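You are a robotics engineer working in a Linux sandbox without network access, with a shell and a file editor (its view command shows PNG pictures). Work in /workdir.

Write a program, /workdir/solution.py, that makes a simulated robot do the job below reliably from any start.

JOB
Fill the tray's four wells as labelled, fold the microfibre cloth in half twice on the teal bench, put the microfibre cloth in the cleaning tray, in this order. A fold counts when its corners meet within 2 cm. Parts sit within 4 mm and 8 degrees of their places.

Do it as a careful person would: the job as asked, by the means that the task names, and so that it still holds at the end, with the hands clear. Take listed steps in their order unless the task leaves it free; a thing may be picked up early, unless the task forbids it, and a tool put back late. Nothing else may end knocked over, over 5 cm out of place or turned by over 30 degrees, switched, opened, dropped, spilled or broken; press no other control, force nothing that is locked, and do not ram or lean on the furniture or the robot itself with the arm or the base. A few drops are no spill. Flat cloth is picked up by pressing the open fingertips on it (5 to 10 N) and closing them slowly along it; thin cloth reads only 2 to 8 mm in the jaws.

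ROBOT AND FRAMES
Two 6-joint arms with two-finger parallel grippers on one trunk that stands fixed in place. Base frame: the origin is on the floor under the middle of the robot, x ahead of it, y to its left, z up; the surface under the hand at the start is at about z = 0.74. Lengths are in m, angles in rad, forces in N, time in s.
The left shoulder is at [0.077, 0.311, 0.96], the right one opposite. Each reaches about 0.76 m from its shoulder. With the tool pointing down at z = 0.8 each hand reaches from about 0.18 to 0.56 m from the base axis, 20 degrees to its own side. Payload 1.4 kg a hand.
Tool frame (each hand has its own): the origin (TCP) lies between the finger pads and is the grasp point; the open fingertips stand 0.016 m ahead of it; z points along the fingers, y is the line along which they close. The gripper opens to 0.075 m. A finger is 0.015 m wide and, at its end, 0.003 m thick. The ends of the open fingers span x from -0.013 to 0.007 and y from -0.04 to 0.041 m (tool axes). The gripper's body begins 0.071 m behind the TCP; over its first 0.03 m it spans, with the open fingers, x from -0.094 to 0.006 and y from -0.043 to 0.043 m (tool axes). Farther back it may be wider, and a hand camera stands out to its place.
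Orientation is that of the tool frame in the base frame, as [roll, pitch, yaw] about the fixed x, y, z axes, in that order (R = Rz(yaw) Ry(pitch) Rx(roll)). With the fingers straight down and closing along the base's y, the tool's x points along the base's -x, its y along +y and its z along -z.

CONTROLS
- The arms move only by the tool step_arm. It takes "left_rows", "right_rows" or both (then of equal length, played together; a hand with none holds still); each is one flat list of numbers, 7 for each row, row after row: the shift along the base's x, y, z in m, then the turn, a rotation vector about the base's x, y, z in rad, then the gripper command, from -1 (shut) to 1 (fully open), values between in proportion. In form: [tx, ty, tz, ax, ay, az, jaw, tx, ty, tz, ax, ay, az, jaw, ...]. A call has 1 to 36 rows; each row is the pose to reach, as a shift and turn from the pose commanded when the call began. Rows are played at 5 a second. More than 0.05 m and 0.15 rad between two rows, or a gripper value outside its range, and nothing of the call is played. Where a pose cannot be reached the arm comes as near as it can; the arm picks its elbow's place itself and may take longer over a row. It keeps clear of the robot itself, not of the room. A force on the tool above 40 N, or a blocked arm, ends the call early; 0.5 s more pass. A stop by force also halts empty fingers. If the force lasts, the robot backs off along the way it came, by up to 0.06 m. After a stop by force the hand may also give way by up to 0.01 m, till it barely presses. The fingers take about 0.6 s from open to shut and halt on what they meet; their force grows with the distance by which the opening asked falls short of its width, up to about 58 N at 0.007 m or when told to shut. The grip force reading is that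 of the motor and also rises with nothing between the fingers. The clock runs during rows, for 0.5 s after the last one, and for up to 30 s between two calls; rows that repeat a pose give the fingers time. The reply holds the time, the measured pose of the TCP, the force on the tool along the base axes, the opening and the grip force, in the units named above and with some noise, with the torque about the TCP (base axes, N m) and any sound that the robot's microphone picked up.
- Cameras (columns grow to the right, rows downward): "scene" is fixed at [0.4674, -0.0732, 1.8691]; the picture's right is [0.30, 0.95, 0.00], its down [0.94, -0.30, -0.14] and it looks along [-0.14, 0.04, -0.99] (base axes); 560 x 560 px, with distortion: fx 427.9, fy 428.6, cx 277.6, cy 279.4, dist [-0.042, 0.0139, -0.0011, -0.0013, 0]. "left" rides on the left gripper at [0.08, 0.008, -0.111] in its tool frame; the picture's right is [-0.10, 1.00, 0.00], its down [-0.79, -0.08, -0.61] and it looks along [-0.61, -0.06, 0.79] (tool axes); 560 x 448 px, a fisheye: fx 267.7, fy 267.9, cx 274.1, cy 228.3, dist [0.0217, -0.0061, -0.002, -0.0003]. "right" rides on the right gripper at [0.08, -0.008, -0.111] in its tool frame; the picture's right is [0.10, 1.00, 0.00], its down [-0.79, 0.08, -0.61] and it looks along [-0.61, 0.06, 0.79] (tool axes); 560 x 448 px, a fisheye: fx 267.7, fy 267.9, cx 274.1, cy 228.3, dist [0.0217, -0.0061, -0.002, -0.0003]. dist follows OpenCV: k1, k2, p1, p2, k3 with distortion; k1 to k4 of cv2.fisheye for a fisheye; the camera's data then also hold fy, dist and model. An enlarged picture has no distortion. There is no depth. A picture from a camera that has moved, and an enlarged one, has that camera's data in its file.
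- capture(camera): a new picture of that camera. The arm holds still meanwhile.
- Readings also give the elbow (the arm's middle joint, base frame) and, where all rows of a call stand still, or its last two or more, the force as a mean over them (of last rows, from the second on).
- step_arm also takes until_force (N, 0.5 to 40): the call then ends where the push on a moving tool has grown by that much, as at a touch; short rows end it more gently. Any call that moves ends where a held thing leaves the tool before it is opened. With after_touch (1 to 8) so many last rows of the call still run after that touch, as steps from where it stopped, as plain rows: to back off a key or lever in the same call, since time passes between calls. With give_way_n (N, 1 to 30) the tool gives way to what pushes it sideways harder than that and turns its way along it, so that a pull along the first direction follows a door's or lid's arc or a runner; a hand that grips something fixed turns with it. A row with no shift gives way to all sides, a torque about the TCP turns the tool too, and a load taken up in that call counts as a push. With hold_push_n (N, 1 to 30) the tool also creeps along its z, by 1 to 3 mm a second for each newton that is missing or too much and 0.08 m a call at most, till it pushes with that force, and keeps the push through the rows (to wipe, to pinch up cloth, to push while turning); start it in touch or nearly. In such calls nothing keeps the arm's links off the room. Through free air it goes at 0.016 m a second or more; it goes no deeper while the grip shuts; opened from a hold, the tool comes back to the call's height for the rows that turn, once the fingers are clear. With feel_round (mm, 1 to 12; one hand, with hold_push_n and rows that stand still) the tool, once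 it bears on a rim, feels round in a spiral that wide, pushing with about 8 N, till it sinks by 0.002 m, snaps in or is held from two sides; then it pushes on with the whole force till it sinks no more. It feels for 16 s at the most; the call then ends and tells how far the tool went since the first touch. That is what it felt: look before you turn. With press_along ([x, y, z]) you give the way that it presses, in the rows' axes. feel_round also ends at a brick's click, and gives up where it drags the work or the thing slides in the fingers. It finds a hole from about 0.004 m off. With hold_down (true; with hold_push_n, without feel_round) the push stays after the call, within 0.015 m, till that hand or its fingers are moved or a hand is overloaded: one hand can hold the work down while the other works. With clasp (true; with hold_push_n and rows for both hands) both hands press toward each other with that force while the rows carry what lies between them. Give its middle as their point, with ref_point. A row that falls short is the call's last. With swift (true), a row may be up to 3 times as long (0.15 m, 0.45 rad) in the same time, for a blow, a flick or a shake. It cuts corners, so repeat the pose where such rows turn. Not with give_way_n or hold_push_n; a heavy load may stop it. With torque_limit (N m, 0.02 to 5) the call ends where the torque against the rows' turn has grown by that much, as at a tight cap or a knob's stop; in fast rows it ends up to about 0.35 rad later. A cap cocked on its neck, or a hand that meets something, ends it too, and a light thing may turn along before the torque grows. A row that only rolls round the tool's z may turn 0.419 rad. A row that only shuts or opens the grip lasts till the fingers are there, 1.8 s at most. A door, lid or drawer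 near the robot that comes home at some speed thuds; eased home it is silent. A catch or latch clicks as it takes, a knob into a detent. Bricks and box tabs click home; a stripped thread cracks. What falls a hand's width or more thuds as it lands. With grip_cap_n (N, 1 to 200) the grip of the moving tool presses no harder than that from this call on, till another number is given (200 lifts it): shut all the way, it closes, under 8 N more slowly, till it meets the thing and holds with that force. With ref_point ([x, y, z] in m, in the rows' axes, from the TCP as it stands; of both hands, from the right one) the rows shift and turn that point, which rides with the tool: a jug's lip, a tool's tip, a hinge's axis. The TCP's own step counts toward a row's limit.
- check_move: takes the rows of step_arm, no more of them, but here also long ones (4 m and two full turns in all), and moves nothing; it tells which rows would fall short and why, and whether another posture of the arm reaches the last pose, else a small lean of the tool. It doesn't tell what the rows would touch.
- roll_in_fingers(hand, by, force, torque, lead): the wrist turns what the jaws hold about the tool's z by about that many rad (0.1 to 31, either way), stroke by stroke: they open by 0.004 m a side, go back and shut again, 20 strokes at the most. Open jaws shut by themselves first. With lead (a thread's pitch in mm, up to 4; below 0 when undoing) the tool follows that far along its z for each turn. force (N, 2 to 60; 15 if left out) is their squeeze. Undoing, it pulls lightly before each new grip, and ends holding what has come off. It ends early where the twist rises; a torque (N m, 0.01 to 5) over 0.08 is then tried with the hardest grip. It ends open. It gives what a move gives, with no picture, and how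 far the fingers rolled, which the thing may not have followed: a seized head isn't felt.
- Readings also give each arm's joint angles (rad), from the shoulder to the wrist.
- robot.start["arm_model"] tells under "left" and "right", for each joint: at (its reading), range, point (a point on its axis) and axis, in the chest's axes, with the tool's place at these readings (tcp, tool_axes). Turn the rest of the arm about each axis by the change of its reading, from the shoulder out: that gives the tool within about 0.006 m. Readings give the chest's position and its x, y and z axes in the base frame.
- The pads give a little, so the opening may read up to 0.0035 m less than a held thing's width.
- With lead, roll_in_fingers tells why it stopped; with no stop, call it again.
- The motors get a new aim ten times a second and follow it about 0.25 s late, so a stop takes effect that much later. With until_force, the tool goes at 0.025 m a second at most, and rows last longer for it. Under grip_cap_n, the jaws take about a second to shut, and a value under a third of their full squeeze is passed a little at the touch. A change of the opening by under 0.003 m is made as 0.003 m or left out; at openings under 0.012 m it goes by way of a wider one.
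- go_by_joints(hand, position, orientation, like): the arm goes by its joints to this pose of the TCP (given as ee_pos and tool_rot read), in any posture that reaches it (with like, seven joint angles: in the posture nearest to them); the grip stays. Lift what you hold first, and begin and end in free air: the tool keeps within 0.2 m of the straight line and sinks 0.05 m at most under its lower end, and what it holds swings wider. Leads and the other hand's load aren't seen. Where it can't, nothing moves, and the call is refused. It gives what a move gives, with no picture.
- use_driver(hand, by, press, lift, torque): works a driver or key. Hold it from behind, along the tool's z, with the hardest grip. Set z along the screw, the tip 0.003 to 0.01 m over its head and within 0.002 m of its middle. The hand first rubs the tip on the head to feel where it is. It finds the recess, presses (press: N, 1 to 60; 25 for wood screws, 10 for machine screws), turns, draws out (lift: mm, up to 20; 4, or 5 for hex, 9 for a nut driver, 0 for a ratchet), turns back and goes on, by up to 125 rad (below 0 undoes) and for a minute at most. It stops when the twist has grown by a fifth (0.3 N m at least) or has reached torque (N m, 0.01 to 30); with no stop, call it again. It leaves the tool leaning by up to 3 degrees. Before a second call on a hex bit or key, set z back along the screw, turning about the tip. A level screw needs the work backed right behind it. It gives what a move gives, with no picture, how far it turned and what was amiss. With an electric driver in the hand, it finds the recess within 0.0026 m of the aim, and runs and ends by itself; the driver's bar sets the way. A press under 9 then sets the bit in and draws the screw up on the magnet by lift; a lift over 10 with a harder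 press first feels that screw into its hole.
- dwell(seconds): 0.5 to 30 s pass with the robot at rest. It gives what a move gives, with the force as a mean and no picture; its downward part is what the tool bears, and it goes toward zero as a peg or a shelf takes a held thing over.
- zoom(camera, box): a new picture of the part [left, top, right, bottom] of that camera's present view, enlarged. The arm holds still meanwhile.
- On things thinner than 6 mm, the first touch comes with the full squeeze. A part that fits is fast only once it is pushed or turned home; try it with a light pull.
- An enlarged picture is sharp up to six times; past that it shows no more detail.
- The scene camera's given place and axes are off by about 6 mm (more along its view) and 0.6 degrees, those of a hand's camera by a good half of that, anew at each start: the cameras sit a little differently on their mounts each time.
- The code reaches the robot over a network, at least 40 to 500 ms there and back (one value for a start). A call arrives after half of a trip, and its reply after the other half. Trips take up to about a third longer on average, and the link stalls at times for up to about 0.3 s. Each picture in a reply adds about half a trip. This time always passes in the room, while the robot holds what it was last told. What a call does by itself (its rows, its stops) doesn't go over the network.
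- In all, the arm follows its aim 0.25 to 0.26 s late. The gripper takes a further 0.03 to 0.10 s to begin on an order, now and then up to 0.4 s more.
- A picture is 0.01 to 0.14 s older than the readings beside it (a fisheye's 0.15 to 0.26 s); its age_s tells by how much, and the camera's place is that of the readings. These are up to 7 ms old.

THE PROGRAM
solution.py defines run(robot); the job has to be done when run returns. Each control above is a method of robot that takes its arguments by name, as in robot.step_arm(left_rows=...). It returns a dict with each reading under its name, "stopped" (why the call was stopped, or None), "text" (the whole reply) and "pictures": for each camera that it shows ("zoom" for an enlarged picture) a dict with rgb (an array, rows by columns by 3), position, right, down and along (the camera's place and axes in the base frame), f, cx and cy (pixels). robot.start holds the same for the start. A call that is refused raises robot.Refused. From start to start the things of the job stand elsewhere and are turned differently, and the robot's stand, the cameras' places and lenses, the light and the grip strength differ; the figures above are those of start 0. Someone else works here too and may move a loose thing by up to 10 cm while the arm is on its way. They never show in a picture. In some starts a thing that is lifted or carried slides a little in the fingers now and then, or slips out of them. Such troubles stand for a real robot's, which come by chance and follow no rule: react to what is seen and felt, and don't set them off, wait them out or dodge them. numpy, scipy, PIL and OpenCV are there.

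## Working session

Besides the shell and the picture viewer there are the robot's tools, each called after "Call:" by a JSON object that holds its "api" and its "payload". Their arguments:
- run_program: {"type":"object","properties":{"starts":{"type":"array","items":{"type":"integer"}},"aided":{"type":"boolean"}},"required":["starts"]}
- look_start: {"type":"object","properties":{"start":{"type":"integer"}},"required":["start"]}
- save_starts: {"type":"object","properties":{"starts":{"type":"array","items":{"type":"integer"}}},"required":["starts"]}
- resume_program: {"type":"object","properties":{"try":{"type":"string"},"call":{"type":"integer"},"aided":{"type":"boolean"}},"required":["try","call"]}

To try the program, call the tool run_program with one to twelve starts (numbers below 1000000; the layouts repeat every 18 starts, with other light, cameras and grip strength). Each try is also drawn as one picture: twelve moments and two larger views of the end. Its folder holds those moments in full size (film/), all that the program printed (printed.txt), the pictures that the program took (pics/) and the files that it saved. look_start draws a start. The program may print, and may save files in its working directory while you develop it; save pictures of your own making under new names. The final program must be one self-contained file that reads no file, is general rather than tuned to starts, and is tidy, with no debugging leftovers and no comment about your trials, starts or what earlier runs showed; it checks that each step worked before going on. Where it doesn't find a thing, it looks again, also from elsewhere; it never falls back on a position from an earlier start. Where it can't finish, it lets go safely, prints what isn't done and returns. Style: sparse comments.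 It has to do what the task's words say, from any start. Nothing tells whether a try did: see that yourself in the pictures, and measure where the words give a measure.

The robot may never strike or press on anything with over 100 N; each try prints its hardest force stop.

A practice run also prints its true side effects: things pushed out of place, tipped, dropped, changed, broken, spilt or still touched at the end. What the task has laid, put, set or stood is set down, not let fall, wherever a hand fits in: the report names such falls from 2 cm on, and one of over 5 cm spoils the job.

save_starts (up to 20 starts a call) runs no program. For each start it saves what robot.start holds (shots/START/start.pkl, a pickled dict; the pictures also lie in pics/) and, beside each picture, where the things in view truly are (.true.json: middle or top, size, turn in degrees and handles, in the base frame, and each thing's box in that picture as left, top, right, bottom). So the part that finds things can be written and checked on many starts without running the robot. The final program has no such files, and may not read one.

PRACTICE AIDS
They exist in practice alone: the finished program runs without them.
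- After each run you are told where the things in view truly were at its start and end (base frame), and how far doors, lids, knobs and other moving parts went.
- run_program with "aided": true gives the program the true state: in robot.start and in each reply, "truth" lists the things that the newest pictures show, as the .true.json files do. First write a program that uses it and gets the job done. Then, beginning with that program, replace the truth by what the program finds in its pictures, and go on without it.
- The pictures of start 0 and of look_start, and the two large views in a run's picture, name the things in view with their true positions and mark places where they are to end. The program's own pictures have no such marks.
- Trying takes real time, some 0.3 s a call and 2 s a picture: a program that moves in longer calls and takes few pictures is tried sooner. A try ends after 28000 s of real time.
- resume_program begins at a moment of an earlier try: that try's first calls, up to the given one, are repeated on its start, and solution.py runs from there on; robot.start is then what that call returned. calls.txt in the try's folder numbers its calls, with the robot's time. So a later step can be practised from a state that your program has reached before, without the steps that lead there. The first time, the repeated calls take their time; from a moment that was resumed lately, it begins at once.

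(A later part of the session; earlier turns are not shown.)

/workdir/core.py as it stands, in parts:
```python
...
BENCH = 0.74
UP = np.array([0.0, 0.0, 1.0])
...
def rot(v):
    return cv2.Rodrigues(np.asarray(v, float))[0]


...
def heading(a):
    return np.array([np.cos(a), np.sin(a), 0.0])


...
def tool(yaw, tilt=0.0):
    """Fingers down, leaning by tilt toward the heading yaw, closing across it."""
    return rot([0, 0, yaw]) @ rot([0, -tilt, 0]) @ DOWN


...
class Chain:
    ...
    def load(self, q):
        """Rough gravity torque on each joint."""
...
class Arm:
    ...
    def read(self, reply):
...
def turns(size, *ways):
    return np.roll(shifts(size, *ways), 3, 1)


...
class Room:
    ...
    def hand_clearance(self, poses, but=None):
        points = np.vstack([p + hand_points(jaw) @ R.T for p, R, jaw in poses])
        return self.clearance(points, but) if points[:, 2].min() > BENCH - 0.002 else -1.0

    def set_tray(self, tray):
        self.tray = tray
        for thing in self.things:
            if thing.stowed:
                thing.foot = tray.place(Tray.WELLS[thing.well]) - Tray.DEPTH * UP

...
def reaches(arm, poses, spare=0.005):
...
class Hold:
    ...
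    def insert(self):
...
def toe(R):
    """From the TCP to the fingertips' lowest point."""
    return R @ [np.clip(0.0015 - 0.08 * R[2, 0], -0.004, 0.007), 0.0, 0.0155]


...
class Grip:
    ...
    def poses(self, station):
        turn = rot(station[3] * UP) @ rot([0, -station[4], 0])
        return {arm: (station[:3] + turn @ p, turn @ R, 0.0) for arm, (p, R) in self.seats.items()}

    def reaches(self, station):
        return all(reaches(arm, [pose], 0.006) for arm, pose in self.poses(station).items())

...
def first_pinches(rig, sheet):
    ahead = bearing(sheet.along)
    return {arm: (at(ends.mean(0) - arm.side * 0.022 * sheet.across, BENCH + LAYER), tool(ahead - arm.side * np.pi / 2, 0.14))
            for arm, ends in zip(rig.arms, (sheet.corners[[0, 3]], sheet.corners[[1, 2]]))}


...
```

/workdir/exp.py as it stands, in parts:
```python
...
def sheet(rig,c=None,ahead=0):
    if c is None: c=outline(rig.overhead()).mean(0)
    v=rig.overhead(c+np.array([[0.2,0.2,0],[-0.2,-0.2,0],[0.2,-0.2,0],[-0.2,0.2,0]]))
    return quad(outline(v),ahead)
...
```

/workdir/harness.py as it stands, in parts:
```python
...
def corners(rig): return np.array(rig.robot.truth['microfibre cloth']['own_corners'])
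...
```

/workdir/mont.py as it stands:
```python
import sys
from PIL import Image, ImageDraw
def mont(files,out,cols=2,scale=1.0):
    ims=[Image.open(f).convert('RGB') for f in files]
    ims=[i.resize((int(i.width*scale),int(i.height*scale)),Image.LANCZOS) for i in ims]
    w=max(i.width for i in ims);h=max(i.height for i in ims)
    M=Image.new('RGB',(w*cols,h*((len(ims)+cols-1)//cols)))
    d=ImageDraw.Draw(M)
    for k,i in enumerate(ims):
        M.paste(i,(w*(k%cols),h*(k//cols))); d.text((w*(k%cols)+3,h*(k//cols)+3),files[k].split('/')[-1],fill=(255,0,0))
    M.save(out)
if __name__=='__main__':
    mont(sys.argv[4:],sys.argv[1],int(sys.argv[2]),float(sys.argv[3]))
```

```bash
cd /workdir; cat src/60_sheet.py dev.py harness.py; cat sum.sh zm.sh build.sh
```

```text
# ---------------------------------------------------------------- seeing the cloth

def yellow(rgb):
    r, g, b = channels(rgb)
    return (b < 0.7 * g) & (g > 0.66 * r) & (g < 1.04 * r) & (r > 35)


def cloth_mask(view):
    mask = ndimage.binary_opening(yellow(view.rgb))
    labels, count = ndimage.label(mask)
    if not count:
        return mask
    return ndimage.binary_fill_holes(labels == np.bincount(labels.ravel())[1:].argmax() + 1)


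def outline(view, z=BENCH + 0.001):
    """The cloth's outline on the bench, counter-clockwise, or None."""
    mask = cloth_mask(view)
    if mask.sum() < 200:
        return None
    fine = cv2.resize(cv2.GaussianBlur(mask.astype(np.float32), (0, 0), 0.6), None, fx=2, fy=2) > 0.4
    contour = max(cv2.findContours(fine.astype(np.uint8), cv2.RETR_EXTERNAL, cv2.CHAIN_APPROX_NONE)[0], key=len)
    points = view.ground(contour[:, 0] / 2 - 0.25, z)
    return points if cv2.contourArea(points[:, :2].astype(np.float32), True) > 0 else points[::-1]


def sharp_corner(points, outward):
    """The outline's corner that sticks out farthest in a direction."""
    i = np.argmax(points @ outward)
    ring = np.roll(points, -i, 0)
    lines = []
    for side in (ring[:len(ring) // 2], ring[:len(ring) // 2:-1]):
        reach = np.maximum.accumulate(norm(side - ring[0]))
        near = side[(reach > 0.003) & (reach < 0.016), :2]
        if len(near) < 5:
            return ring[0]
        lines.append((near.mean(0), np.linalg.svd(near - near.mean(0), full_matrices=False)[2][0]))
    (a, u), (b, v) = lines
    M = np.array([u, -v]).T
    if abs(np.linalg.det(M)) < 0.5:
        return ring[0]
    corner = at(a + u * np.linalg.solve(M, b - a)[0], ring[0, 2])
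    return corner if norm(corner - ring[0]) < 0.005 else ring[0]


def quad(points, ahead=0.0):
    """Corners near left, near right, far right and far left, as seen along the heading ahead."""
    turn = np.radians(cv2.minAreaRect(points[:, :2].astype(np.float32) * 1000)[2])
    turn = ahead + wrap(4 * (turn - ahead)) / 4
    return np.array([sharp_corner(points, heading(turn + k * np.pi / 4)) for k in (3, 5, 7, 1)])


class Sheet:
    """The cloth as it lies, seen from above with the arms out of the way."""

    def __init__(self, rig, ahead=0.0):
        self.rig = rig
        for _ in range(3):
            rig.park(*rig.arms)
            rough = outline(rig.overhead())
            if rough is not None:
                self.frame = np.vstack([rough + 0.03 * way for way in circle(4)])
                self.view = rig.overhead(self.frame)
                self.points = outline(self.view)
                if self.points is not None:
                    break
        else:
            raise Trouble('the cloth is not to be seen')
        self.area = cv2.contourArea(self.points[:, :2].astype(np.float32) * 1000) / 1e6
        self.corners = near_left, near_right, far_right, far_left = quad(self.points, ahead)
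        self.centre = self.corners.mean(0)
        self.across = unit(far_left - far_right + near_left - near_right)
        self.along = np.cross(self.across, UP)
        self.depth = (far_left + far_right - near_left - near_right) @ self.along / 2
        self.width = (far_left + near_left - far_right - near_right) @ self.across / 2

    def is_rectangle(self, within):
        sides = np.array([[-1, 1], [-1, -1], [1, -1], [1, 1]]) * [self.depth / 2, self.width / 2]
        ideal = self.centre + sides @ np.array([self.along, self.across])
        return norm(self.corners - ideal).max() < within and abs(self.area / (self.depth * self.width) - 1) < 0.08

    def check_unmoved(self):
        view = self.rig.overhead(self.frame)
        inward = unit(self.centre - self.points)
        inner, outer = (view.project(self.points + way * 0.008 * inward) for way in (1, -1))
        bench, cloth = (mask(view.rgb).astype(np.float32) for mask in (teal, yellow))
        wrong = sample(bench, inner).sum() + sample(cloth, outer).sum()
        if wrong > 0.1 * (sample(cloth, inner).sum() + sample(bench, outer).sum()):
            raise Trouble('the cloth is no longer where it was')


import sys; sys.path.insert(0,'/workdir')
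from core import *
from harness import *
def plough(rig):
    L=rig.left; rig.overhead()
    todo=sorted([np.array(rig.robot.truth[n]['centre']) for n in ('air blower','screen cleaner','dust brush','swab tube') if n in rig.robot.truth],key=lambda p:-p[1])
    for p in todo:
        if p[1]>0.42 or p[0]<0.27 or p[0]>0.63: continue
        R=tool(0,0.2 if p[0]<0.48 else 0.75); a=np.array([p[0],p[1]-0.06,0.765]); b=np.array([p[0]-0.02,0.49,0.765])
        try:
            rig.swing({L:(a+0.11*UP,R,0.0)}); rig.play({L:route([L.state(),(a,R,0.0),(b,R,0.0),(b+0.11*UP,R,0.0)],step=0.04)},rest=0)
        except Trouble as e: say(e)
def bare(robot):
    rig=Rig(Spy(robot)); rig.calibrate(); room=Room(rig); room.find_tray(); plough(rig)
    for t in room.things: t.stowed=True
    room.set_tray(room.tray); return room
def tell(tag,s,true=True): say(tag,np.round(s.centre[:2]*1e3),np.round([s.depth*1e3,s.width*1e3,np.degrees(bearing(s.along)),s.area*1e3]),s.is_rectangle(0.015),cloth_truth(s.rig,bearing(s.along)) if true else '')
def fold1(room):
    rig=room.rig
    for _ in range(3):
        s=Sheet(rig); tell('sheet',s,False)
        if within_reach(room,s): break
        draw_near(room,s,np.array([0.45,np.clip(s.centre[1],room.tray.p[1]+0.31,0.08),0]))
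    first_fold(room,s)
    s=Sheet(rig,1.22); save(s.view,'strip'); tell('STRIP',s); checkpoint((room,s),rig,'f1'); return s
def fold2(room,s,**k):
    lift_fold(room,s,**k); lay_second(room,clamp_edge(room,s))
    s=Sheet(room.rig); save(s.view,'e'); tell('END',s); checkpoint((room,s),room.rig,'f2'); return s
import pickle, numpy as np, time, traceback, os, glob
np.set_printoptions(precision=4,suppress=True,linewidth=200)
def say(*a):
    with open('dev.txt','a') as f: print(*a,file=f)
class Spy:
    def __init__(s,r): s.r=r; s.start=r.start; s.Refused=r.Refused; s.n=0; s.truth={}; s.t=0; s.keep(r.start)
    def keep(s,x):
        for t in x.get('truth',[]) or []: s.truth[t['name']]=t
        s.t=x.get('t',s.t)
    def __getattr__(s,name):
        if name.startswith('__'): raise AttributeError(name)
        f=getattr(s.r,name)
        def g(**k):
            x=f(**k); s.n+=1; s.keep(x); s.last=x
            extra=[l for l in x['text'].split('\n') if not l.startswith(('t:','left_','right_','chest','left joints','right joints','taken','every row')) and 'times;' not in l and not l.startswith('stops so far')]
            if extra: say(f'   [{s.n} {name} t={s.t}]',extra)
            return x
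        return g
def checkpoint(obj,rig,tag):
    r=rig.robot; rig.robot=None
    pickle.dump(obj,open(f'cp_{tag}.pkl','wb')); rig.robot=r
    say('CHECKPOINT',tag,'call',r.n,'t',r.t)
def restore(robot,path):
    obj=pickle.load(open('/workdir/runs/'+path,'rb')); rig=getattr(obj,'rig',obj); rig.robot=Spy(robot)
    import core
    for a in rig.arms: a.__dict__.setdefault('friction',core.FRICTION)
    return obj
def save(view,name):
    import cv2
    cv2.imwrite(name+'.png',view.rgb[...,::-1])
def st(arm,tag=''):
    from core import yaw_tilt
    p,R=arm.pose()
    say(f'{tag} {arm.name[0]} p',p,'yt',np.round(np.degrees(yaw_tilt(R)),1),'roll %.1f'%np.degrees(R[2,1]),'F',arm.force,'open %.1f g %.1f'%(arm.opening*1e3,arm.grip),'lag',np.round((arm.aim-arm.q)*1e3))
def corners(rig): return np.array(rig.robot.truth['microfibre cloth']['own_corners'])
def truth(rig,th):
    t=rig.robot.truth.get(th.name); return 'true %s tilt %s'%(np.round(np.array(t['centre'])*1e3).astype(int),t.get('tilt')) if t else '-'
def dump(tag,*objs):
    n=len(glob.glob('dump_*')); pickle.dump(objs,open(f'dump_{n}_{tag}.pkl','wb'))
def cloth_truth(rig,th,fresh=False,tag=None):
    from core import rot,UP,at,BENCH
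    if fresh or tag:
        t=rig.robot.truth.get('microfibre cloth'); c=np.array(t['centre'] if t else [0.45,0.08,0.74])
        v=rig.overhead(at(c,0.75)+np.array([[0.17,0.17,0],[-0.17,-0.17,0],[0.17,-0.17,0],[-0.17,0.17,0]]))
        if tag: save(v,tag)
    if 'microfibre cloth' not in rig.robot.truth: return '-'
    C=corners(rig); D=np.round((C-C.mean(0))@rot(th*UP)*1e3).astype(int); G=np.linalg.norm(C[:,None]-C[None],axis=-1)*1e3
    return 'max %2d pairs %2d %2d along %s across %s up %s mid %s'%(G.max(),G[0,3],G[1,2],D[:,0],D[:,1],np.round((C[:,2]-BENCH)*1e3).astype(int),np.round(C.mean(0)[:2]*1e3).astype(int))
def startno(): return int(os.getcwd().split('start')[-1].split('_')[0])
def guarded(f):
    def run(robot):
        try: f(robot)
        except Exception: say(traceback.format_exc()[-700:])
    return run
def load(robot,run,tag):
    p=sorted(glob.glob('/workdir/runs/%s_start%d/cp_%s.pkl'%(run,startno(),tag)))[-1]
    obj=pickle.load(open(p,'rb')); first=obj[0] if isinstance(obj,tuple) else obj; getattr(first,'rig',first).robot=Spy(robot); return obj
#!/bin/bash
for r in $(ls -d /workdir/runs/* | tail -$1); do echo "== $(basename $r)"; grep -E "${2:-FOLD1|slip|^hang|^laid|^END|step_arm|OutOfReach:|Trouble:|Error}" $r/dev.txt | cut -c1-${W:-150}; done
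#!/bin/bash
# zm.sh N cols scale names...
n=$1; c=$2; s=$3; shift 3; rm -f /workdir/tmp/m.png
python /workdir/mont.py /workdir/tmp/m.png $c $s $(for r in $(ls -d /workdir/runs/* | tail -$n); do for f in "$@"; do echo $r/$f.png; done; done)
#!/bin/bash
cd /workdir
(cat src/10_base.py; echo "from harness import say,save,checkpoint,truth,dump,cloth_truth,corners"; cat src/[2-8]*.py) > core.py
```

```bash
cd /workdir; cat src/50_room.py; sed -n 1,60p src/55_wells.py; grep -n "def fill_wells" -A60 src/55_wells.py
```

```text
# ---------------------------------------------------------------- the room

def hand_points(jaw):
    """Points on the hand's surface, in tool axes."""
    z = np.linspace(0.017, -0.06, 9)
    front = np.interp(z, [-0.06, -0.035, 0.017], [-0.094, -0.05, -0.004])
    thick = np.interp(z, [-0.06, -0.01, 0.017], [0.025, 0.0065, 0.0035])
    fingers = [np.c_[0.008 + (front - 0.008) * share, side * (jaw / 2 + face * thick), z]
               for side in (-1, 1) for face in (0, 1) for share in np.linspace(0, 1, 5)]
    body = [[x, y, -0.068] for x in np.linspace(-0.095, 0.007, 7) for y in np.linspace(-0.045, 0.045, 6)]
    wrist = [[-0.044, 0, z] + r * circle(10) for z, r in ((-0.1, 0.03), (-0.13, 0.03), (-0.16, 0.03), (-0.2, 0.045))]
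    camera = [[0.087 + x, y, -0.121 + z] for x in (-0.013, 0.013) for y in (-0.02, 0, 0.02) for z in (-0.013, 0.013)]
    return np.vstack([*fingers, body, *wrist, camera, np.linspace([-0.016, 0, -0.13], [0.075, 0, -0.12], 6)])


def platform_distance(points):
    return np.maximum(points[..., 0] - 0.165, np.maximum(np.abs(points[..., 1]) - 0.44, points[..., 2] - 0.885))


class Room:
    """What is known of the bench and of what is on it."""

    def __init__(self, rig):
        self.rig, self.things, self.tray = rig, the_things(), None
        view = rig.scene
        labels = ndimage.label(ndimage.binary_opening(teal(view.rgb), iterations=2))[0]
        sizes = np.bincount(labels.ravel())
        pixels = np.argwhere((labels > 0) & (sizes[labels] > 0.2 * sizes[1:].max()))[::3, ::-1]
        self.sides = ConvexHull(view.ground(pixels)[:, :2]).equations

    def margin(self, points):
        """How far points lie inside the bench's edges."""
        return -(points[..., :2] @ self.sides[:, :2].T + self.sides[:, 2]).max(-1)

    def floor(self, points):
        z = np.where(self.tray.distance(points * [1, 1, 0] + BENCH * UP) < 0, BENCH + Tray.FLOOR, BENCH)
        return np.where((self.margin(points) > -0.005) & (points[:, 1] > self.tray.p[1] - 0.21), z, np.nan)

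    def placed(self, but=None):
        return [thing for thing in self.things if thing.foot is not None and thing is not but]

    def clearance(self, points, but=None):
        gaps = [thing.distance(points).min() for thing in self.placed(but)]
        return min(*gaps, self.tray.distance(points).min(), platform_distance(points).min())

    def hand_clearance(self, poses, but=None):
        points = np.vstack([p + hand_points(jaw) @ R.T for p, R, jaw in poses])
        return self.clearance(points, but) if points[:, 2].min() > BENCH - 0.002 else -1.0

    def set_tray(self, tray):
        self.tray = tray
        for thing in self.things:
            if thing.stowed:
                thing.foot = tray.place(Tray.WELLS[thing.well]) - Tray.DEPTH * UP

    def find_tray(self):
        for _ in range(3):
            self.rig.park(*self.rig.arms)
            for tray in [self.tray] * (self.tray is not None) + tray_guesses(self.rig.overhead())[:4]:
                if self.margin(tray.p) > 0 and tray.fit(self.rig.overhead(tray.bounds(0.01)), self.placed(), 0.012):
                    return self.set_tray(tray)
        raise Trouble('the tray is not to be seen')

    def find(self, things):
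        """Look for things from above: where they were, then all over the bench."""
        for thing in things:
            if thing.foot is not None and self.tray.distance(thing.foot) < 0.01 and self.in_well(thing):
                thing.stowed, thing.axis = True, UP
                self.set_tray(self.tray)
        things = [thing for thing in things if not thing.stowed]
        known = [thing.bounds(0.03) for thing in things if thing.foot is not None]
        square = 0.2 * np.array([[1, 1, 0], [1, -1, 0], [-1, 1, 0], [-1, -1, 0]])
        areas = [[x, y, BENCH] + square for y in (0.33, 0, -0.33) for x in (0.36, 0.66)]
        if known:
            areas.insert(0, np.vstack(known))
        best = {thing: (0.0, None, UP) for thing in things}
        for area in areas:
            missing = [thing for thing in things if best[thing][0] < 0.75]
            if missing:
                view = self.rig.overhead(area)
            for thing in missing:
                best[thing] = max([best[thing], *thing.guesses(view, self.floor)], key=lambda guess: guess[0])
        for thing in things:
            _, thing.foot, thing.axis = best[thing]

    def in_well(self, thing):
        """Whether the scene camera shows a thing in its well."""
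        there = copy.copy(thing)
        there.foot, there.axis = self.tray.place(Tray.WELLS[thing.well]) - Tray.DEPTH * UP, UP
        seat, spans = there.foot, shifts(0.004, X, Y)
        there.fit(self.rig.overhead(there.bounds(0.02)), spans, spans, sunk=True, least=(0, 0))
        share, likeness = there.quality
        return norm(there.foot - seat) < 0.0045 and (likeness > 0.65 or share > 0.6 and likeness > 0.25)

    def free_spots(self, thing):
        """Flat, free places that both hands reach, the best first."""
        grid = np.array([[x, y, BENCH] for x in np.arange(0.3, 0.53, 0.015) for y in np.arange(-0.14, 0.2, 0.015)])
        view = self.rig.overhead(grid)
        patches = view.project(grid[:, None] + np.vstack([r * circle(12) for r in (0.008, 0.018, 0.028, 0.036)]))
        shade = sample(cv2.GaussianBlur(np.log(view.rgb[..., 1].astype(np.float32) + 8), (0, 0), 3), patches)
        bare, cloth = (sample(mask.astype(np.float32), patches).mean(1) for mask in (teal(view.rgb), yellow(view.rgb)))
        far = np.max([norm((grid - arm.shoulder)[:, :2]) for arm in self.rig.arms], axis=0)
        costs = 3 * np.ptp(shade, axis=1) * (cloth > 0.5) + 0.1 * (cloth > 0.5) + 4 * np.maximum(far - 0.47, 0) + 0.3 * far
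        fit = [i for i in np.argsort(costs) if (max(bare[i], cloth[i]) > 0.95 or norm(thing.middle() - grid[i]) < 0.06)
               and self.margin(grid[i]) > 0.045 and self.clearance(grid[i:i + 1] + 0.01 * UP, thing) > 0.075]
        spots = []
        for i in fit:
            if all(norm(grid[i] - spot) > 0.04 for spot in spots):
                spots.append(grid[i] + LAYER * cloth[i] * UP)
        return spots[:4]
# ---------------------------------------------------------------- filling the wells

DIP = 0.0016


def align(a, b):
    """The smallest rotation that takes direction a to b."""
    axis = np.cross(a, b)
    return rot(unit(axis) * np.arctan2(norm(axis), a @ b))


def backed(pose, height=0.895, least=0.03):
    """A pose drawn back along the fingers, and up, to a height."""
    p, R, jaw = pose
    way = unit(UP - 1.5 * R[:, 2])
    return p + way * max(height - p[2], least) / way[2], R, jaw


def reaches(arm, poses, spare=0.005):
    q = None
    for p, R, _ in poses:
        q = arm.joints(p + spare * unit(p - arm.shoulder), R, q)
        if q is None:
            return False
    return True


def withdraw(rig, arm):
    """Back a hand away along its fingers."""
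    pose = arm.state()
    try:
        rig.play({arm: line(pose, backed(pose), 0.015)}, rest=0)
    except OutOfReach:
        rig.rise(arm)


def awkwardness(arm, pose):
    yaw, tilt = yaw_tilt(pose[1])
    return 0.3 * abs(wrap(yaw - bearing(pose[0] - arm.shoulder))) + abs(tilt - 0.2)


class Hold:
    """A thing in a hand, as it is or as it will be."""

    def __init__(self, room, arm, thing, pose):
        self.room, self.rig, self.arm, self.thing = room, room.rig, arm, thing
        self.take_seat(*pose[:2])

    def take_seat(self, p, R):
        self.foot, self.axis = (self.thing.foot - p) @ R, self.thing.axis @ R

    def pose_for(self, foot, R):
        return foot - R @ self.foot, R, 0.0

    def upright(self, R):
        return align(R @ self.axis, UP) @ R

    def depth(self):
        """How deep the foot can go into a well with the fingertips clear of the rim."""
        return min(Tray.DEPTH, norm(self.foot) - TIP - 0.005)
381:def fill_wells(room):
382-    rig = room.rig
383-    for _ in range(30):
384-        waiting = [thing for thing in room.things if not thing.stowed and thing.setbacks < 6]
385-        if not waiting:
386-            break
387-        rig.park(*rig.arms)
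388-        room.find(waiting)
389-        thing = min(waiting, key=lambda thing: thing.setbacks // 2)
390-        say('==',thing.name,None if thing.foot is None else np.round(thing.middle()*1e3).astype(int),np.round(thing.axis,2),truth(rig,thing),'t',rig.robot.t); checkpoint(room,rig,'s%d'%_)
391-        try:
392-            if thing.foot is None:
393-                raise Trouble(f'the {thing.name} is not to be seen')
394-            if not thing.stowed:
395-                advance(room, thing)
396-        except Trouble as trouble:
397-            print(f'Trying again: {trouble}.'); say('TROUBLE',trouble)
398-            thing.setbacks += 1
399-            room.find_tray()
400-    missing = [thing.name for thing in room.things if not thing.stowed]
401-    if missing:
402-        raise Trouble('not in its well: ' + ', '.join(missing))
```

```bash
cd /workdir; ls runs/14[5-7]*/e.png runs/12[5-9]*/e.png 2>/dev/null; ls runs/147_start308; W=200 ./sum.sh 8 "^STRIP|^lifted|^ahead|^open|^level|^END|^laid|Error|Trouble:|Reach:|CHECK"; cat dry.py; grep -n "class Tray" -A62 src/45_things.py
```

```text
runs/126_start136/e.png
runs/147_start312/e.png
arch.png
calls.txt
cp_a.pkl
cp_f1.pkl
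cp_h1.pkl
cp_o.pkl
dev.txt
dump_0_edge.pkl
edge75.png
film
film.png
pics
printed.txt
solution.py
strip.png
== 147_start307
CHECKPOINT h1 call 73 t 129.0
core.Trouble: the cloth is not in the hand (out of reach)
== 147_start308
CHECKPOINT h1 call 54 t 108.9
laid1 max 319 pairs  4  3 along [-2  3  4 -5] across [ 160 -157 -160  157] up [1 1 3 3] mid [489 132]
STRIP [449.  43.] [141. 309.  69.  46.] True max 319 pairs  3  5 along [-1 -1  3 -2] across [ 160 -157 -160  157] up [1 1 3 3] mid [476 107]
CHECKPOINT f1 call 65 t 142.5
CHECKPOINT o call 73 t 158.6
lifted max 236 pairs  6  3 along [-119  115  117 -113] across [ 1  1 -1  0] up [1 1 2 3] mid [456  71] K seen [[-5.0, 2.0], [0.0, 1.0]]
CHECKPOINT a call 78 t 169.7
    raise LinAlgError("SVD did not converge")
numpy.linalg.LinAlgError: SVD did not converge
== 147_start310
CHECKPOINT h1 call 58 t 131.6
laid1 max 320 pairs  4  2 along [ 0  1  1 -2] across [ 161 -158 -160  157] up [1 1 3 3] mid [473 170]
core.Trouble: the cloth is not in the hand (out of reach)
== 147_start312
CHECKPOINT h1 call 74 t 127.3
laid1 max 319 pairs  5  4 along [ 0  2  4 -6] across [ 159 -160 -157  159] up [1 1 2 2] mid [490 132]
STRIP [455.  46.] [144. 312.  69.  45.] True max 319 pairs  5  5 along [ 2 -1  3 -4] across [ 158 -160 -157  159] up [1 1 2 2] mid [481 111]
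CHECKPOINT f1 call 85 t 159.7
CHECKPOINT o call 93 t 175.6
lifted max 222 pairs  5  3 along [-110  112  108 -111] across [ 2  0  1 -4] up [1 1 2 2] mid [468  84] K seen [[3.0, 4.0], [4.0, -2.0]]
CHECKPOINT a call 99 t 187.2
ahead -23 turn -13 height 7.0
open 1.8 3.8
level max 183 pairs  5 41 along [-86  96  77 -87] across [ -5  -3  18 -10] up [ 1  1 31  2] mid [460  91] lengths true [94. 83.] seen [93. 80.]
CHECKPOINT g2 call 110 t 205.1
laid2 max 162 pairs 49 162 along [ 26  48 -68  -8] across [  1 -40  73 -35] up [ 1 12  1  1] mid [456 104]
CHECKPOINT l2 call 114 t 217.5
END [382.  87.] [141. 152.  34.  25.] False max 162 pairs 50 162 along [ 23  20 -17 -26] across [-13 -60  98 -25] up [ 1 12  1  1] mid [456 104]
CHECKPOINT f2 call 120 t 230.8
== 147_start313
CHECKPOINT h1 call 76 t 136.8
laid1 max 321 pairs  5  4 along [ 1 -1 -1  2] across [ 161 -156 -161  156] up [1 1 3 3] mid [492 130]
STRIP [461.  48.] [142. 314.  69.  46.] True max 320 pairs  5  4 along [-2  0  1  1] across [ 160 -156 -160  156] up [1 1 3 2] mid [487 113]
CHECKPOINT f1 call 87 t 169.2
CHECKPOINT o call 96 t 186.5
lifted max 246 pairs  5  3 along [-124  121  123 -120] across [-1  1 -2  2] up [1 1 2 2] mid [477  70] K seen [[-3.0, 1.0], [1.0, 3.0]]
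core.OutOfReach: the left hand cannot reach [0.53 0.18 0.82]
== 147_start317
CHECKPOINT h1 call 51 t 70.6
core.Trouble: the cloth is not in the hand (out of reach)
== 147_start318
CHECKPOINT h1 call 74 t 135.6
laid1 max 321 pairs  6  3 along [ 1 -2  0  1] across [ 162 -157 -160  156] up [1 1 3 3] mid [492 130]
core.Trouble: the cloth is not in the hand (out of reach)
== 147_start319
CHECKPOINT h1 call 60 t 110.3
core.Trouble: the cloth is not in the hand (out of reach)
import sys,os,pickle,glob,json,numpy as np,importlib
sys.path.insert(0,'/workdir')
import core
from core import *
from PIL import Image
def load_pic(f):
    j=json.load(open(f[:-4]+'.json')); j['rgb']=np.array(Image.open(f).convert('RGB')); return j
class Dry:
    class Refused(Exception): pass
    def __init__(s,rig,run,call):
        s.rig=rig; s.start={}; s.t=0; s.q={a.name:a.q.copy() for a in rig.arms}; s.c={a.name:a.aim.copy() for a in rig.arms}; s.j={a.name:a.jaw for a in rig.arms}
        s.pic=None; s.run=run
    def reply(s):
        r=dict(t=s.t,text='t: 0',stopped=None,pictures={},truth=s.truth)
        for a in s.rig.arms:
            p,R=a.chain.pose(s.q[a.name]); n=a.name
            r[n+'_ee_pos']=p; r[n+'_tool_rot']=Rotation.from_matrix(R).as_euler('xyz'); r[n+'_joint angles']=np.insert(s.q[n],2,0)
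            r[n+'_opening']=max(s.j[n],0.004); r[n+'_grasp_force']=0; r[n+'_ft_force']=[0,0,0]
        return r
    def step_arm(s,**k):
        for a in s.rig.arms:
            rows=k.get(a.name+'_rows')
            if rows is None: continue
            p0,R0=a.chain.pose(s.c[a.name])
            for row in np.reshape(rows,(-1,7)):
                q,miss=a.chain.solve(p0+row[:3],rot(row[3:6])@R0,s.c[a.name]); s.c[a.name]=q; s.j[a.name]=(row[6]+1)/2*OPEN
                s.q[a.name]=np.clip(s.q[a.name],q-a.droop-FRICTION,q-a.droop+FRICTION)
                P,Q=a.model(s.q[a.name],a.terms())[:2]
                if (P+toe(Q))[2]<BENCH: s.q[a.name]=a.joints(P+UP*(BENCH-(P+toe(Q))[2]),Q,s.q[a.name]) if a.joints(P+UP*(BENCH-(P+toe(Q))[2]),Q,s.q[a.name]) is not None else s.q[a.name]
        s.t+=len(rows if rows is not None else k.get('left_rows'))/35+0.5
        return s.reply()
    def capture(s,camera):
        r=s.reply(); r['pictures']={camera:s.pic}; return r
    def zoom(s,camera,box):
        r=s.reply(); r['pictures']={'zoom':s.pic}; return r
    def check_move(s,**k): return dict(text='')
if __name__=='__main__':
    run=sys.argv[1]
    os.makedirs('/workdir/tmp/dry_'+run.split('_')[1],exist_ok=True); os.chdir('/workdir/tmp/dry_'+run.split('_')[1])
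    import harness,solution
    def say(*a): print(*a)
    def load(robot,r,tag):
        obj=pickle.load(open('/workdir/runs/%s/cp_%s.pkl'%(run,tag),'rb')); first=obj[0] if isinstance(obj,tuple) else obj; rig=getattr(first,'rig',first)
        dry=Dry(rig,run,0); dry.pic=load_pic(sorted(glob.glob('/workdir/runs/%s/pics/*%s*.png'%(run,sys.argv[2])),key=lambda f:int(os.path.basename(f).split('_')[0]))[int(sys.argv[3])])
        dry.truth=[dict(name='microfibre cloth',centre=[0.45,0.1,0.74],own_corners=np.tile([0.33,0.08,0.741],(4,1)),top_z=0),dict(name='tray',top=[0.313,-0.215,0.744])]
        rig.robot=harness.Spy(dry); rig.map.locate=lambda *a:None; rig.robot.keep(dry.reply()); return obj
    import dev
    for m in (harness,core,solution,dev): m.say=say; m.load=load; m.checkpoint=lambda *a:None
    solution.run(None)
83:class Tray:
84-    """The cleaning tray; its x axis runs from the basin to the wells."""
85-
86-    HALF = np.array([0.139, 0.1025])
87-    RIM, FLOOR, WALL = 0.0275, 0.004, 0.004
88-    DEPTH = RIM - FLOOR
89-    BASIN = np.array([-0.037, 0.0, FLOOR])
90-    WELLS = np.array([[0.111, -0.0807, RIM], [0.111, -0.0372, RIM], [0.111, 0.0152, RIM], [0.111, 0.0725, RIM]])
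91-    BORES = [0.00965, 0.0127, 0.01818, 0.02268]
92-
93-    def __init__(self, centre, yaw):
94-        self.p, self.R = at(centre, BENCH), rot(yaw * UP)
95-
96-    def place(self, points):
97-        return self.p + points @ self.R.T
98-
99-    def bounds(self, margin=0.0):
100-        return self.place(np.array([[i * (self.HALF[0] + margin), j * (self.HALF[1] + margin), self.RIM]
101-                                    for i in (-1, 1) for j in (-1, 1)]))
102-
103-    def distance(self, points):
104-        local = (points - self.p) @ self.R
105-        return np.maximum((np.abs(local[..., :2]) - self.HALF).max(-1), local[..., 2] - self.RIM)
106-
107-    def fit(self, view, things, span, depth=0.0):
108-        """Refine the pose from the wells' rims; it is kept only if they are there."""
109-        parts = [(well + r * ring, np.cross(UP, ring), np.full(len(ring), sign))
110-                 for well, bore in zip(self.WELLS, self.BORES) for r, sign in ((bore, -1), (bore + self.WALL, 1))
111-                 for ring in [circle(int(2 * np.pi * r / 0.0015))]]
112-        points, tangents, signs = map(np.concatenate, zip(*parts))
113-        p, R, pivot = self.p, self.R, self.place(self.WELLS.mean(0))
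114-        spans = np.vstack([shifts(span, X, Y), shifts(depth, UP) if depth else turns(5 * span, UP)])
115-        priors = np.vstack([shifts(0.01, X, Y), shifts(depth + 1e-5, UP), turns(0.05, UP), turns(depth + 1e-5, X, Y)])
116-        for scale in (1, 0.1):
117-            rims = p + points @ R.T
118-            seen = np.ones(len(rims), bool)
119-            for thing in things:
120-                seen &= ~thing.shape.hides(rims, thing.foot, thing.axis, view.p)
121-            x, share = snap(view, (rims[seen], tangents[seen] @ R.T, signs[seen]), pivot, scale * spans, priors)
122-            p, R = moved(p, R, x, pivot)
123-        self.quality = share
124-        if share < 0.5:
125-            return False
126-        self.p, self.R = p, R
127-        return True
128-
129-
130-def tray_guesses(view):
131-    """Poses of white patches that have the tray's size."""
132-    white = cv2.morphologyEx(colours(view.rgb)['white'].astype(np.uint8), cv2.MORPH_CLOSE, np.ones((3, 3), np.uint8))
133-    white = cv2.morphologyEx(white, cv2.MORPH_OPEN, np.ones((2, 2), np.uint8))
134-    found = []
135-    for contour in cv2.findContours(white, cv2.RETR_EXTERNAL, cv2.CHAIN_APPROX_NONE)[0]:
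136-        centre, size, turn = cv2.minAreaRect(view.ground(contour[:, 0], BENCH + 0.015)[:, :2].astype(np.float32) * 1000)
137-        miss = norm(np.sort(size)[::-1] / 2000 - Tray.HALF)
138-        if miss < 0.03:
139-            yaw = np.radians(turn + 90 * (size[1] > size[0]))
140-            found += [(miss + 0.001 * abs(wrap(a)), Tray(np.array(centre) / 1000, a)) for a in (yaw, yaw + np.pi)]
141-    return [tray for _, tray in sorted(found, key=lambda entry: entry[0])]
```

```bash
cd /workdir; python mont.py tmp/m.png 3 0.75 runs/147_start308/strip.png runs/147_start308/edge75.png runs/147_start308/arch.png runs/126_start136/e.png runs/147_start313/strip.png $(ls runs/147_start313/edge*.png); python -c "
from PIL import Image; print(Image.open('tmp/m.png').size, Image.open('runs/147_start308/strip.png').size)"
```

```text
(1260, 840) (560, 560)
```

View /workdir/tmp/m.png

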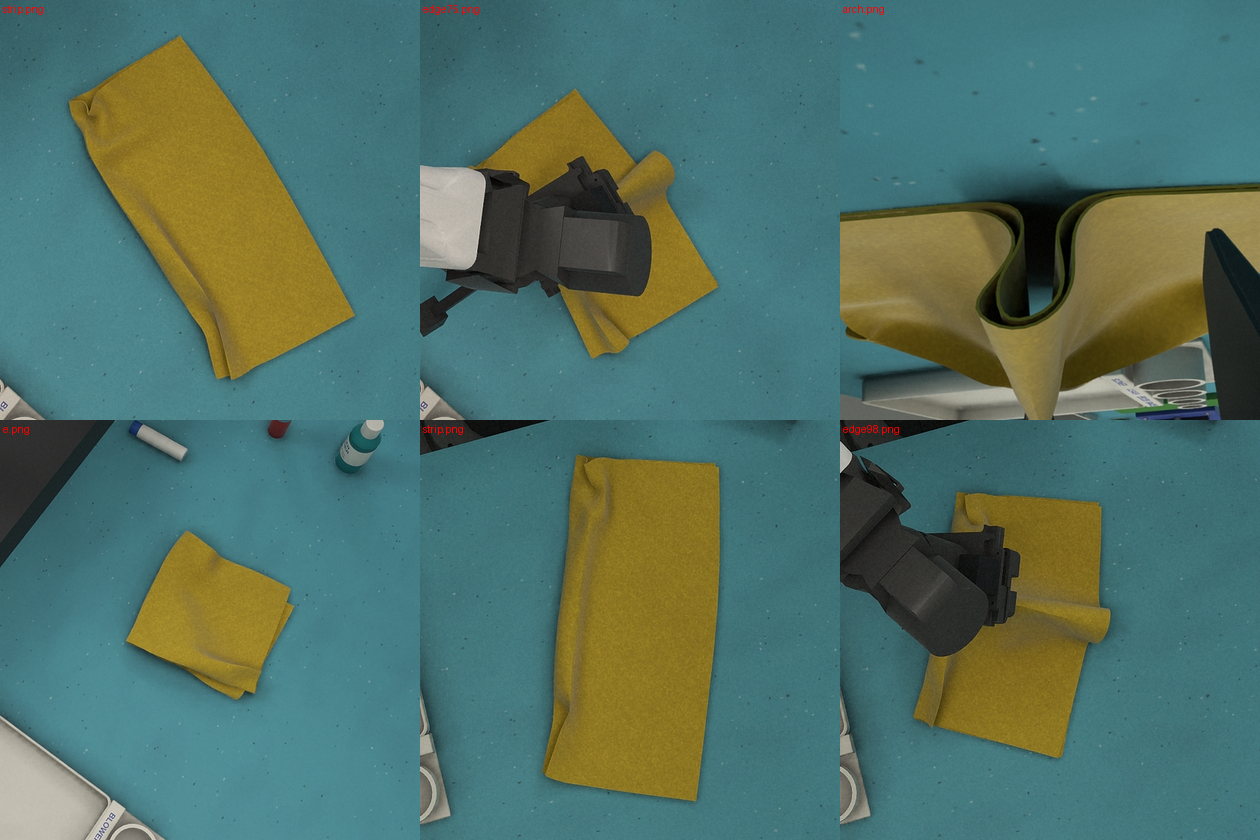

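```bash
cd /workdir; python - <<'E'
import re
s=open('src/70_fold.py').read()
s=s.replace('''        turn = rot(station[3] * UP) @ rot([0, -station[4], 0])
        return {arm: (station[:3] + turn @ p, turn @ R, 0.0) for arm, (p, R) in self.seats.items()}
''','''        turns = {arm: rot(station[3] * UP) @ rot([0, -station[4] * (0.7 if arm.side > 0 else 1), 0]) for arm in self.arms}
        return {arm: (station[:3] + turns[arm] @ p, turns[arm] @ R, 0.0) for arm, (p, R) in self.seats.items()}
''')
s=s.replace("tool(ahead - arm.side * np.pi / 2, 0.14))\n            for arm, ends in zip(rig.arms, (sheet.corners[[0, 3]], sheet.corners[[1, 2]]))}",
"tool(ahead - arm.side * np.pi / 2, tilt))\n            for arm, ends, tilt in zip(rig.arms, (sheet.corners[[0, 3]], sheet.corners[[1, 2]]), (-0.1, 0.14))}")
open('src/70_fold.py','w').write(s)
E
./build.sh; cat > tmp/t.py <<'E'
import sys,pickle,glob; sys.path.insert(0,'/workdir')
from core import *
import core
from dev import *
for run in ('147_start307','147_start310','147_start317','147_start308'):
    room,grip=pickle.load(open('/workdir/runs/%s/cp_h1.pkl'%run,'rb')); rig=room.rig
    print(run,np.round(room.tray.p*1e3))
    for t in room.things: t.stowed=True; t.axis=UP
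    room.set_tray(room.tray)
    p,R=grip.seats[rig.left]; R2=tool(-np.pi/2,-0.1); grip.seats[rig.left]=(p+toe(R)-toe(R2),R2)
    for x,y,h in ((0.405,0.04,0.8),(0.405,0.06,0.8),(0.405,0.08,0.8),(0.39,0.08,0.8),(0.39,0.04,0.8),(0.39,0.02,0.8),(0.39,0.06,0.9),(0.4,0.08,0.7)):
        end=np.array([x,y,BENCH]); lay=[np.r_[end+r*heading(h)+z*UP,h,0.65] for r,z in ((0.2,0.155),(0.195,0.128),(0.12,0.103),(0.06,0.058),(0,0.014))]
        leans=[]
        for row in lay:
            while not grip.reaches(row) and row[4]<1.1: row[4]+=0.05
            leans.append(row[4])
        P=grip.poses(lay[-1]); out=[]
        mid=np.array([x+0.035,y-0.04,BENCH+0.012])
        for arm,(p,R,_) in P.items():
            tips=p+toe(R)-lay[-1][:3]; q=p+mid-lay[-1][:3]+rot((1.22-h)*UP)@tips-tips
            poses=[(p,R,0.0),((p+q)/2,R,0.0),(q,R,0.03),(q-0.03*R[:,2]-0.02*heading(h)+0.01*UP,R,0.03),(q-0.03*R[:,2]-0.03*heading(h)+0.09*UP,R,0.03)]
            out.append([int(room.hand_clearance([x])*1e3) for x in poses]+[reaches(arm,poses)])
        print('  ',x,y,h,np.round(leans,2),out)
E
python tmp/t.py
```

```text
147_start307 [ 450. -266.  740.]
   0.405 0.04 0.8 [0.8  0.75 0.65 0.65 0.65] [[19, 22, 25, 13, 66, True], [28, 7, 13, 15, 83, True]]
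   0.405 0.06 0.8 [0.85 0.8  0.65 0.65 0.65] [[19, 22, 25, 13, 66, True], [41, 20, 22, 13, 89, True]]
   0.405 0.08 0.8 [0.9  0.85 0.65 0.65 0.65] [[19, 22, 25, 13, 66, True], [55, 37, 39, 20, 89, True]]
   0.39 0.08 0.8 [0.85 0.8  0.65 0.65 0.65] [[4, 7, 10, 13, 51, True], [62, 45, 36, 24, 89, True]]
   0.39 0.04 0.8 [0.75 0.7  0.65 0.65 0.65] [[4, 7, 10, 13, 51, True], [41, 20, 0, 21, 86, True]]
   0.39 0.02 0.8 [0.7  0.65 0.65 0.65 0.65] [[4, 7, 10, 13, 51, True], [25, 9, 6, 14, 81, True]]
   0.39 0.06 0.9 [0.8  0.75 0.65 0.65 0.65] [[1, 3, 10, 13, 60, True], [45, 23, 23, 13, 86, True]]
   0.4 0.08 0.7 [0.8  0.75 0.65 0.65 0.65] [[24, 22, 20, 13, 52, True], [62, 48, 36, 29, 89, True]]
147_start310 [ 349. -215.  740.]
   0.405 0.04 0.8 [0.8  0.75 0.65 0.65 0.65] [[20, 23, 26, 13, 67, True], [5, 10, 22, 10, 39, True]]
   0.405 0.06 0.8 [0.85 0.8  0.65 0.65 0.65] [[20, 23, 26, 13, 67, True], [22, 23, 22, 26, 46, True]]
   0.405 0.08 0.8 [0.9  0.85 0.65 0.65 0.65] [[20, 23, 26, 13, 67, True], [27, 35, 39, 37, 51, True]]
   0.39 0.08 0.8 [0.85 0.8  0.65 0.65 0.65] [[5, 8, 11, 13, 52, True], [12, 35, 39, 34, 46, True]]
   0.39 0.04 0.8 [0.75 0.7  0.65 0.65 0.65] [[5, 8, 11, 13, 52, True], [11, 5, 18, 3, 36, True]]
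   0.39 0.02 0.8 [0.7  0.65 0.65 0.65 0.65] [[5, 8, 11, 13, 52, False], [3, -14, 6, -3, 30, True]]
   0.39 0.06 0.9 [0.85 0.8  0.65 0.65 0.65] [[1, 5, 12, 13, 62, True], [24, 23, 21, 16, 41, True]]
   0.4 0.08 0.7 [0.85 0.8  0.65 0.65 0.65] [[25, 23, 22, 13, 54, True], [6, 36, 44, 42, 51, True]]
147_start317 [ 350. -215.  740.]
   0.405 0.04 0.8 [0.7  0.65 0.65 0.65 0.65] [[19, 21, 23, 16, 64, True], [1, 7, -1000, 10, 38, True]]
   0.405 0.06 0.8 [0.75 0.7  0.65 0.65 0.65] [[19, 21, 23, 16, 64, True], [19, 22, -1000, 24, 44, True]]
   0.405 0.08 0.8 [0.8  0.75 0.65 0.65 0.65] [[19, 21, 23, 16, 64, True], [26, 31, -1000, 35, 50, True]]
   0.39 0.08 0.8 [0.75 0.7  0.65 0.65 0.65] [[4, 6, 8, 13, 49, True], [11, 31, -1000, 32, 45, True]]
   0.39 0.04 0.8 [0.65 0.65 0.65 0.65 0.65] [[4, 6, 8, 13, 49, True], [8, 1, -1000, 1, 34, True]]
   0.39 0.02 0.8 [0.65 0.65 0.65 0.65 0.65] [[4, 6, 8, 13, 49, True], [0, -16, -1000, -4, 29, True]]
   0.39 0.06 0.9 [0.75 0.7  0.65 0.65 0.65] [[1, 3, 9, 16, 59, True], [23, 22, -1000, 14, 39, True]]
   0.4 0.08 0.7 [0.75 0.7  0.65 0.65 0.65] [[25, 22, 19, 16, 51, True], [6, 33, -1000, 39, 50, True]]
147_start308 [ 350. -316.  740.]
   0.405 0.04 0.8 [0.85 0.8  0.65 0.65 0.65] [[20, 23, 26, 14, 67, True], [62, 62, 72, 70, 93, True]]
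   0.405 0.06 0.8 [0.9  0.85 0.65 0.65 0.65] [[20, 23, 26, 14, 67, True], [63, 62, 72, 86, 96, True]]
   0.405 0.08 0.8 [0.95 0.9  0.65 0.65 0.65] [[20, 23, 26, 14, 67, True], [67, 70, 83, 95, 106, True]]
   0.39 0.08 0.8 [0.9  0.85 0.65 0.65 0.65] [[5, 8, 11, 14, 52, True], [67, 70, 77, 91, 98, True]]
   0.39 0.04 0.8 [0.75 0.75 0.65 0.65 0.65] [[5, 8, 11, 14, 52, True], [52, 62, 63, 62, 91, True]]
   0.39 0.02 0.8 [0.75 0.7  0.65 0.65 0.65] [[5, 8, 11, 14, 52, True], [38, 60, 63, 53, 71, True]]
   0.39 0.06 0.9 [0.85 0.8  0.65 0.65 0.65] [[2, 5, 12, 14, 61, True], [63, 63, 70, 83, 96, False]]
   0.4 0.08 0.7 [0.85 0.8  0.65 0.65 0.65] [[25, 23, 22, 14, 54, True], [63, 65, 74, 88, 94, True]]
```

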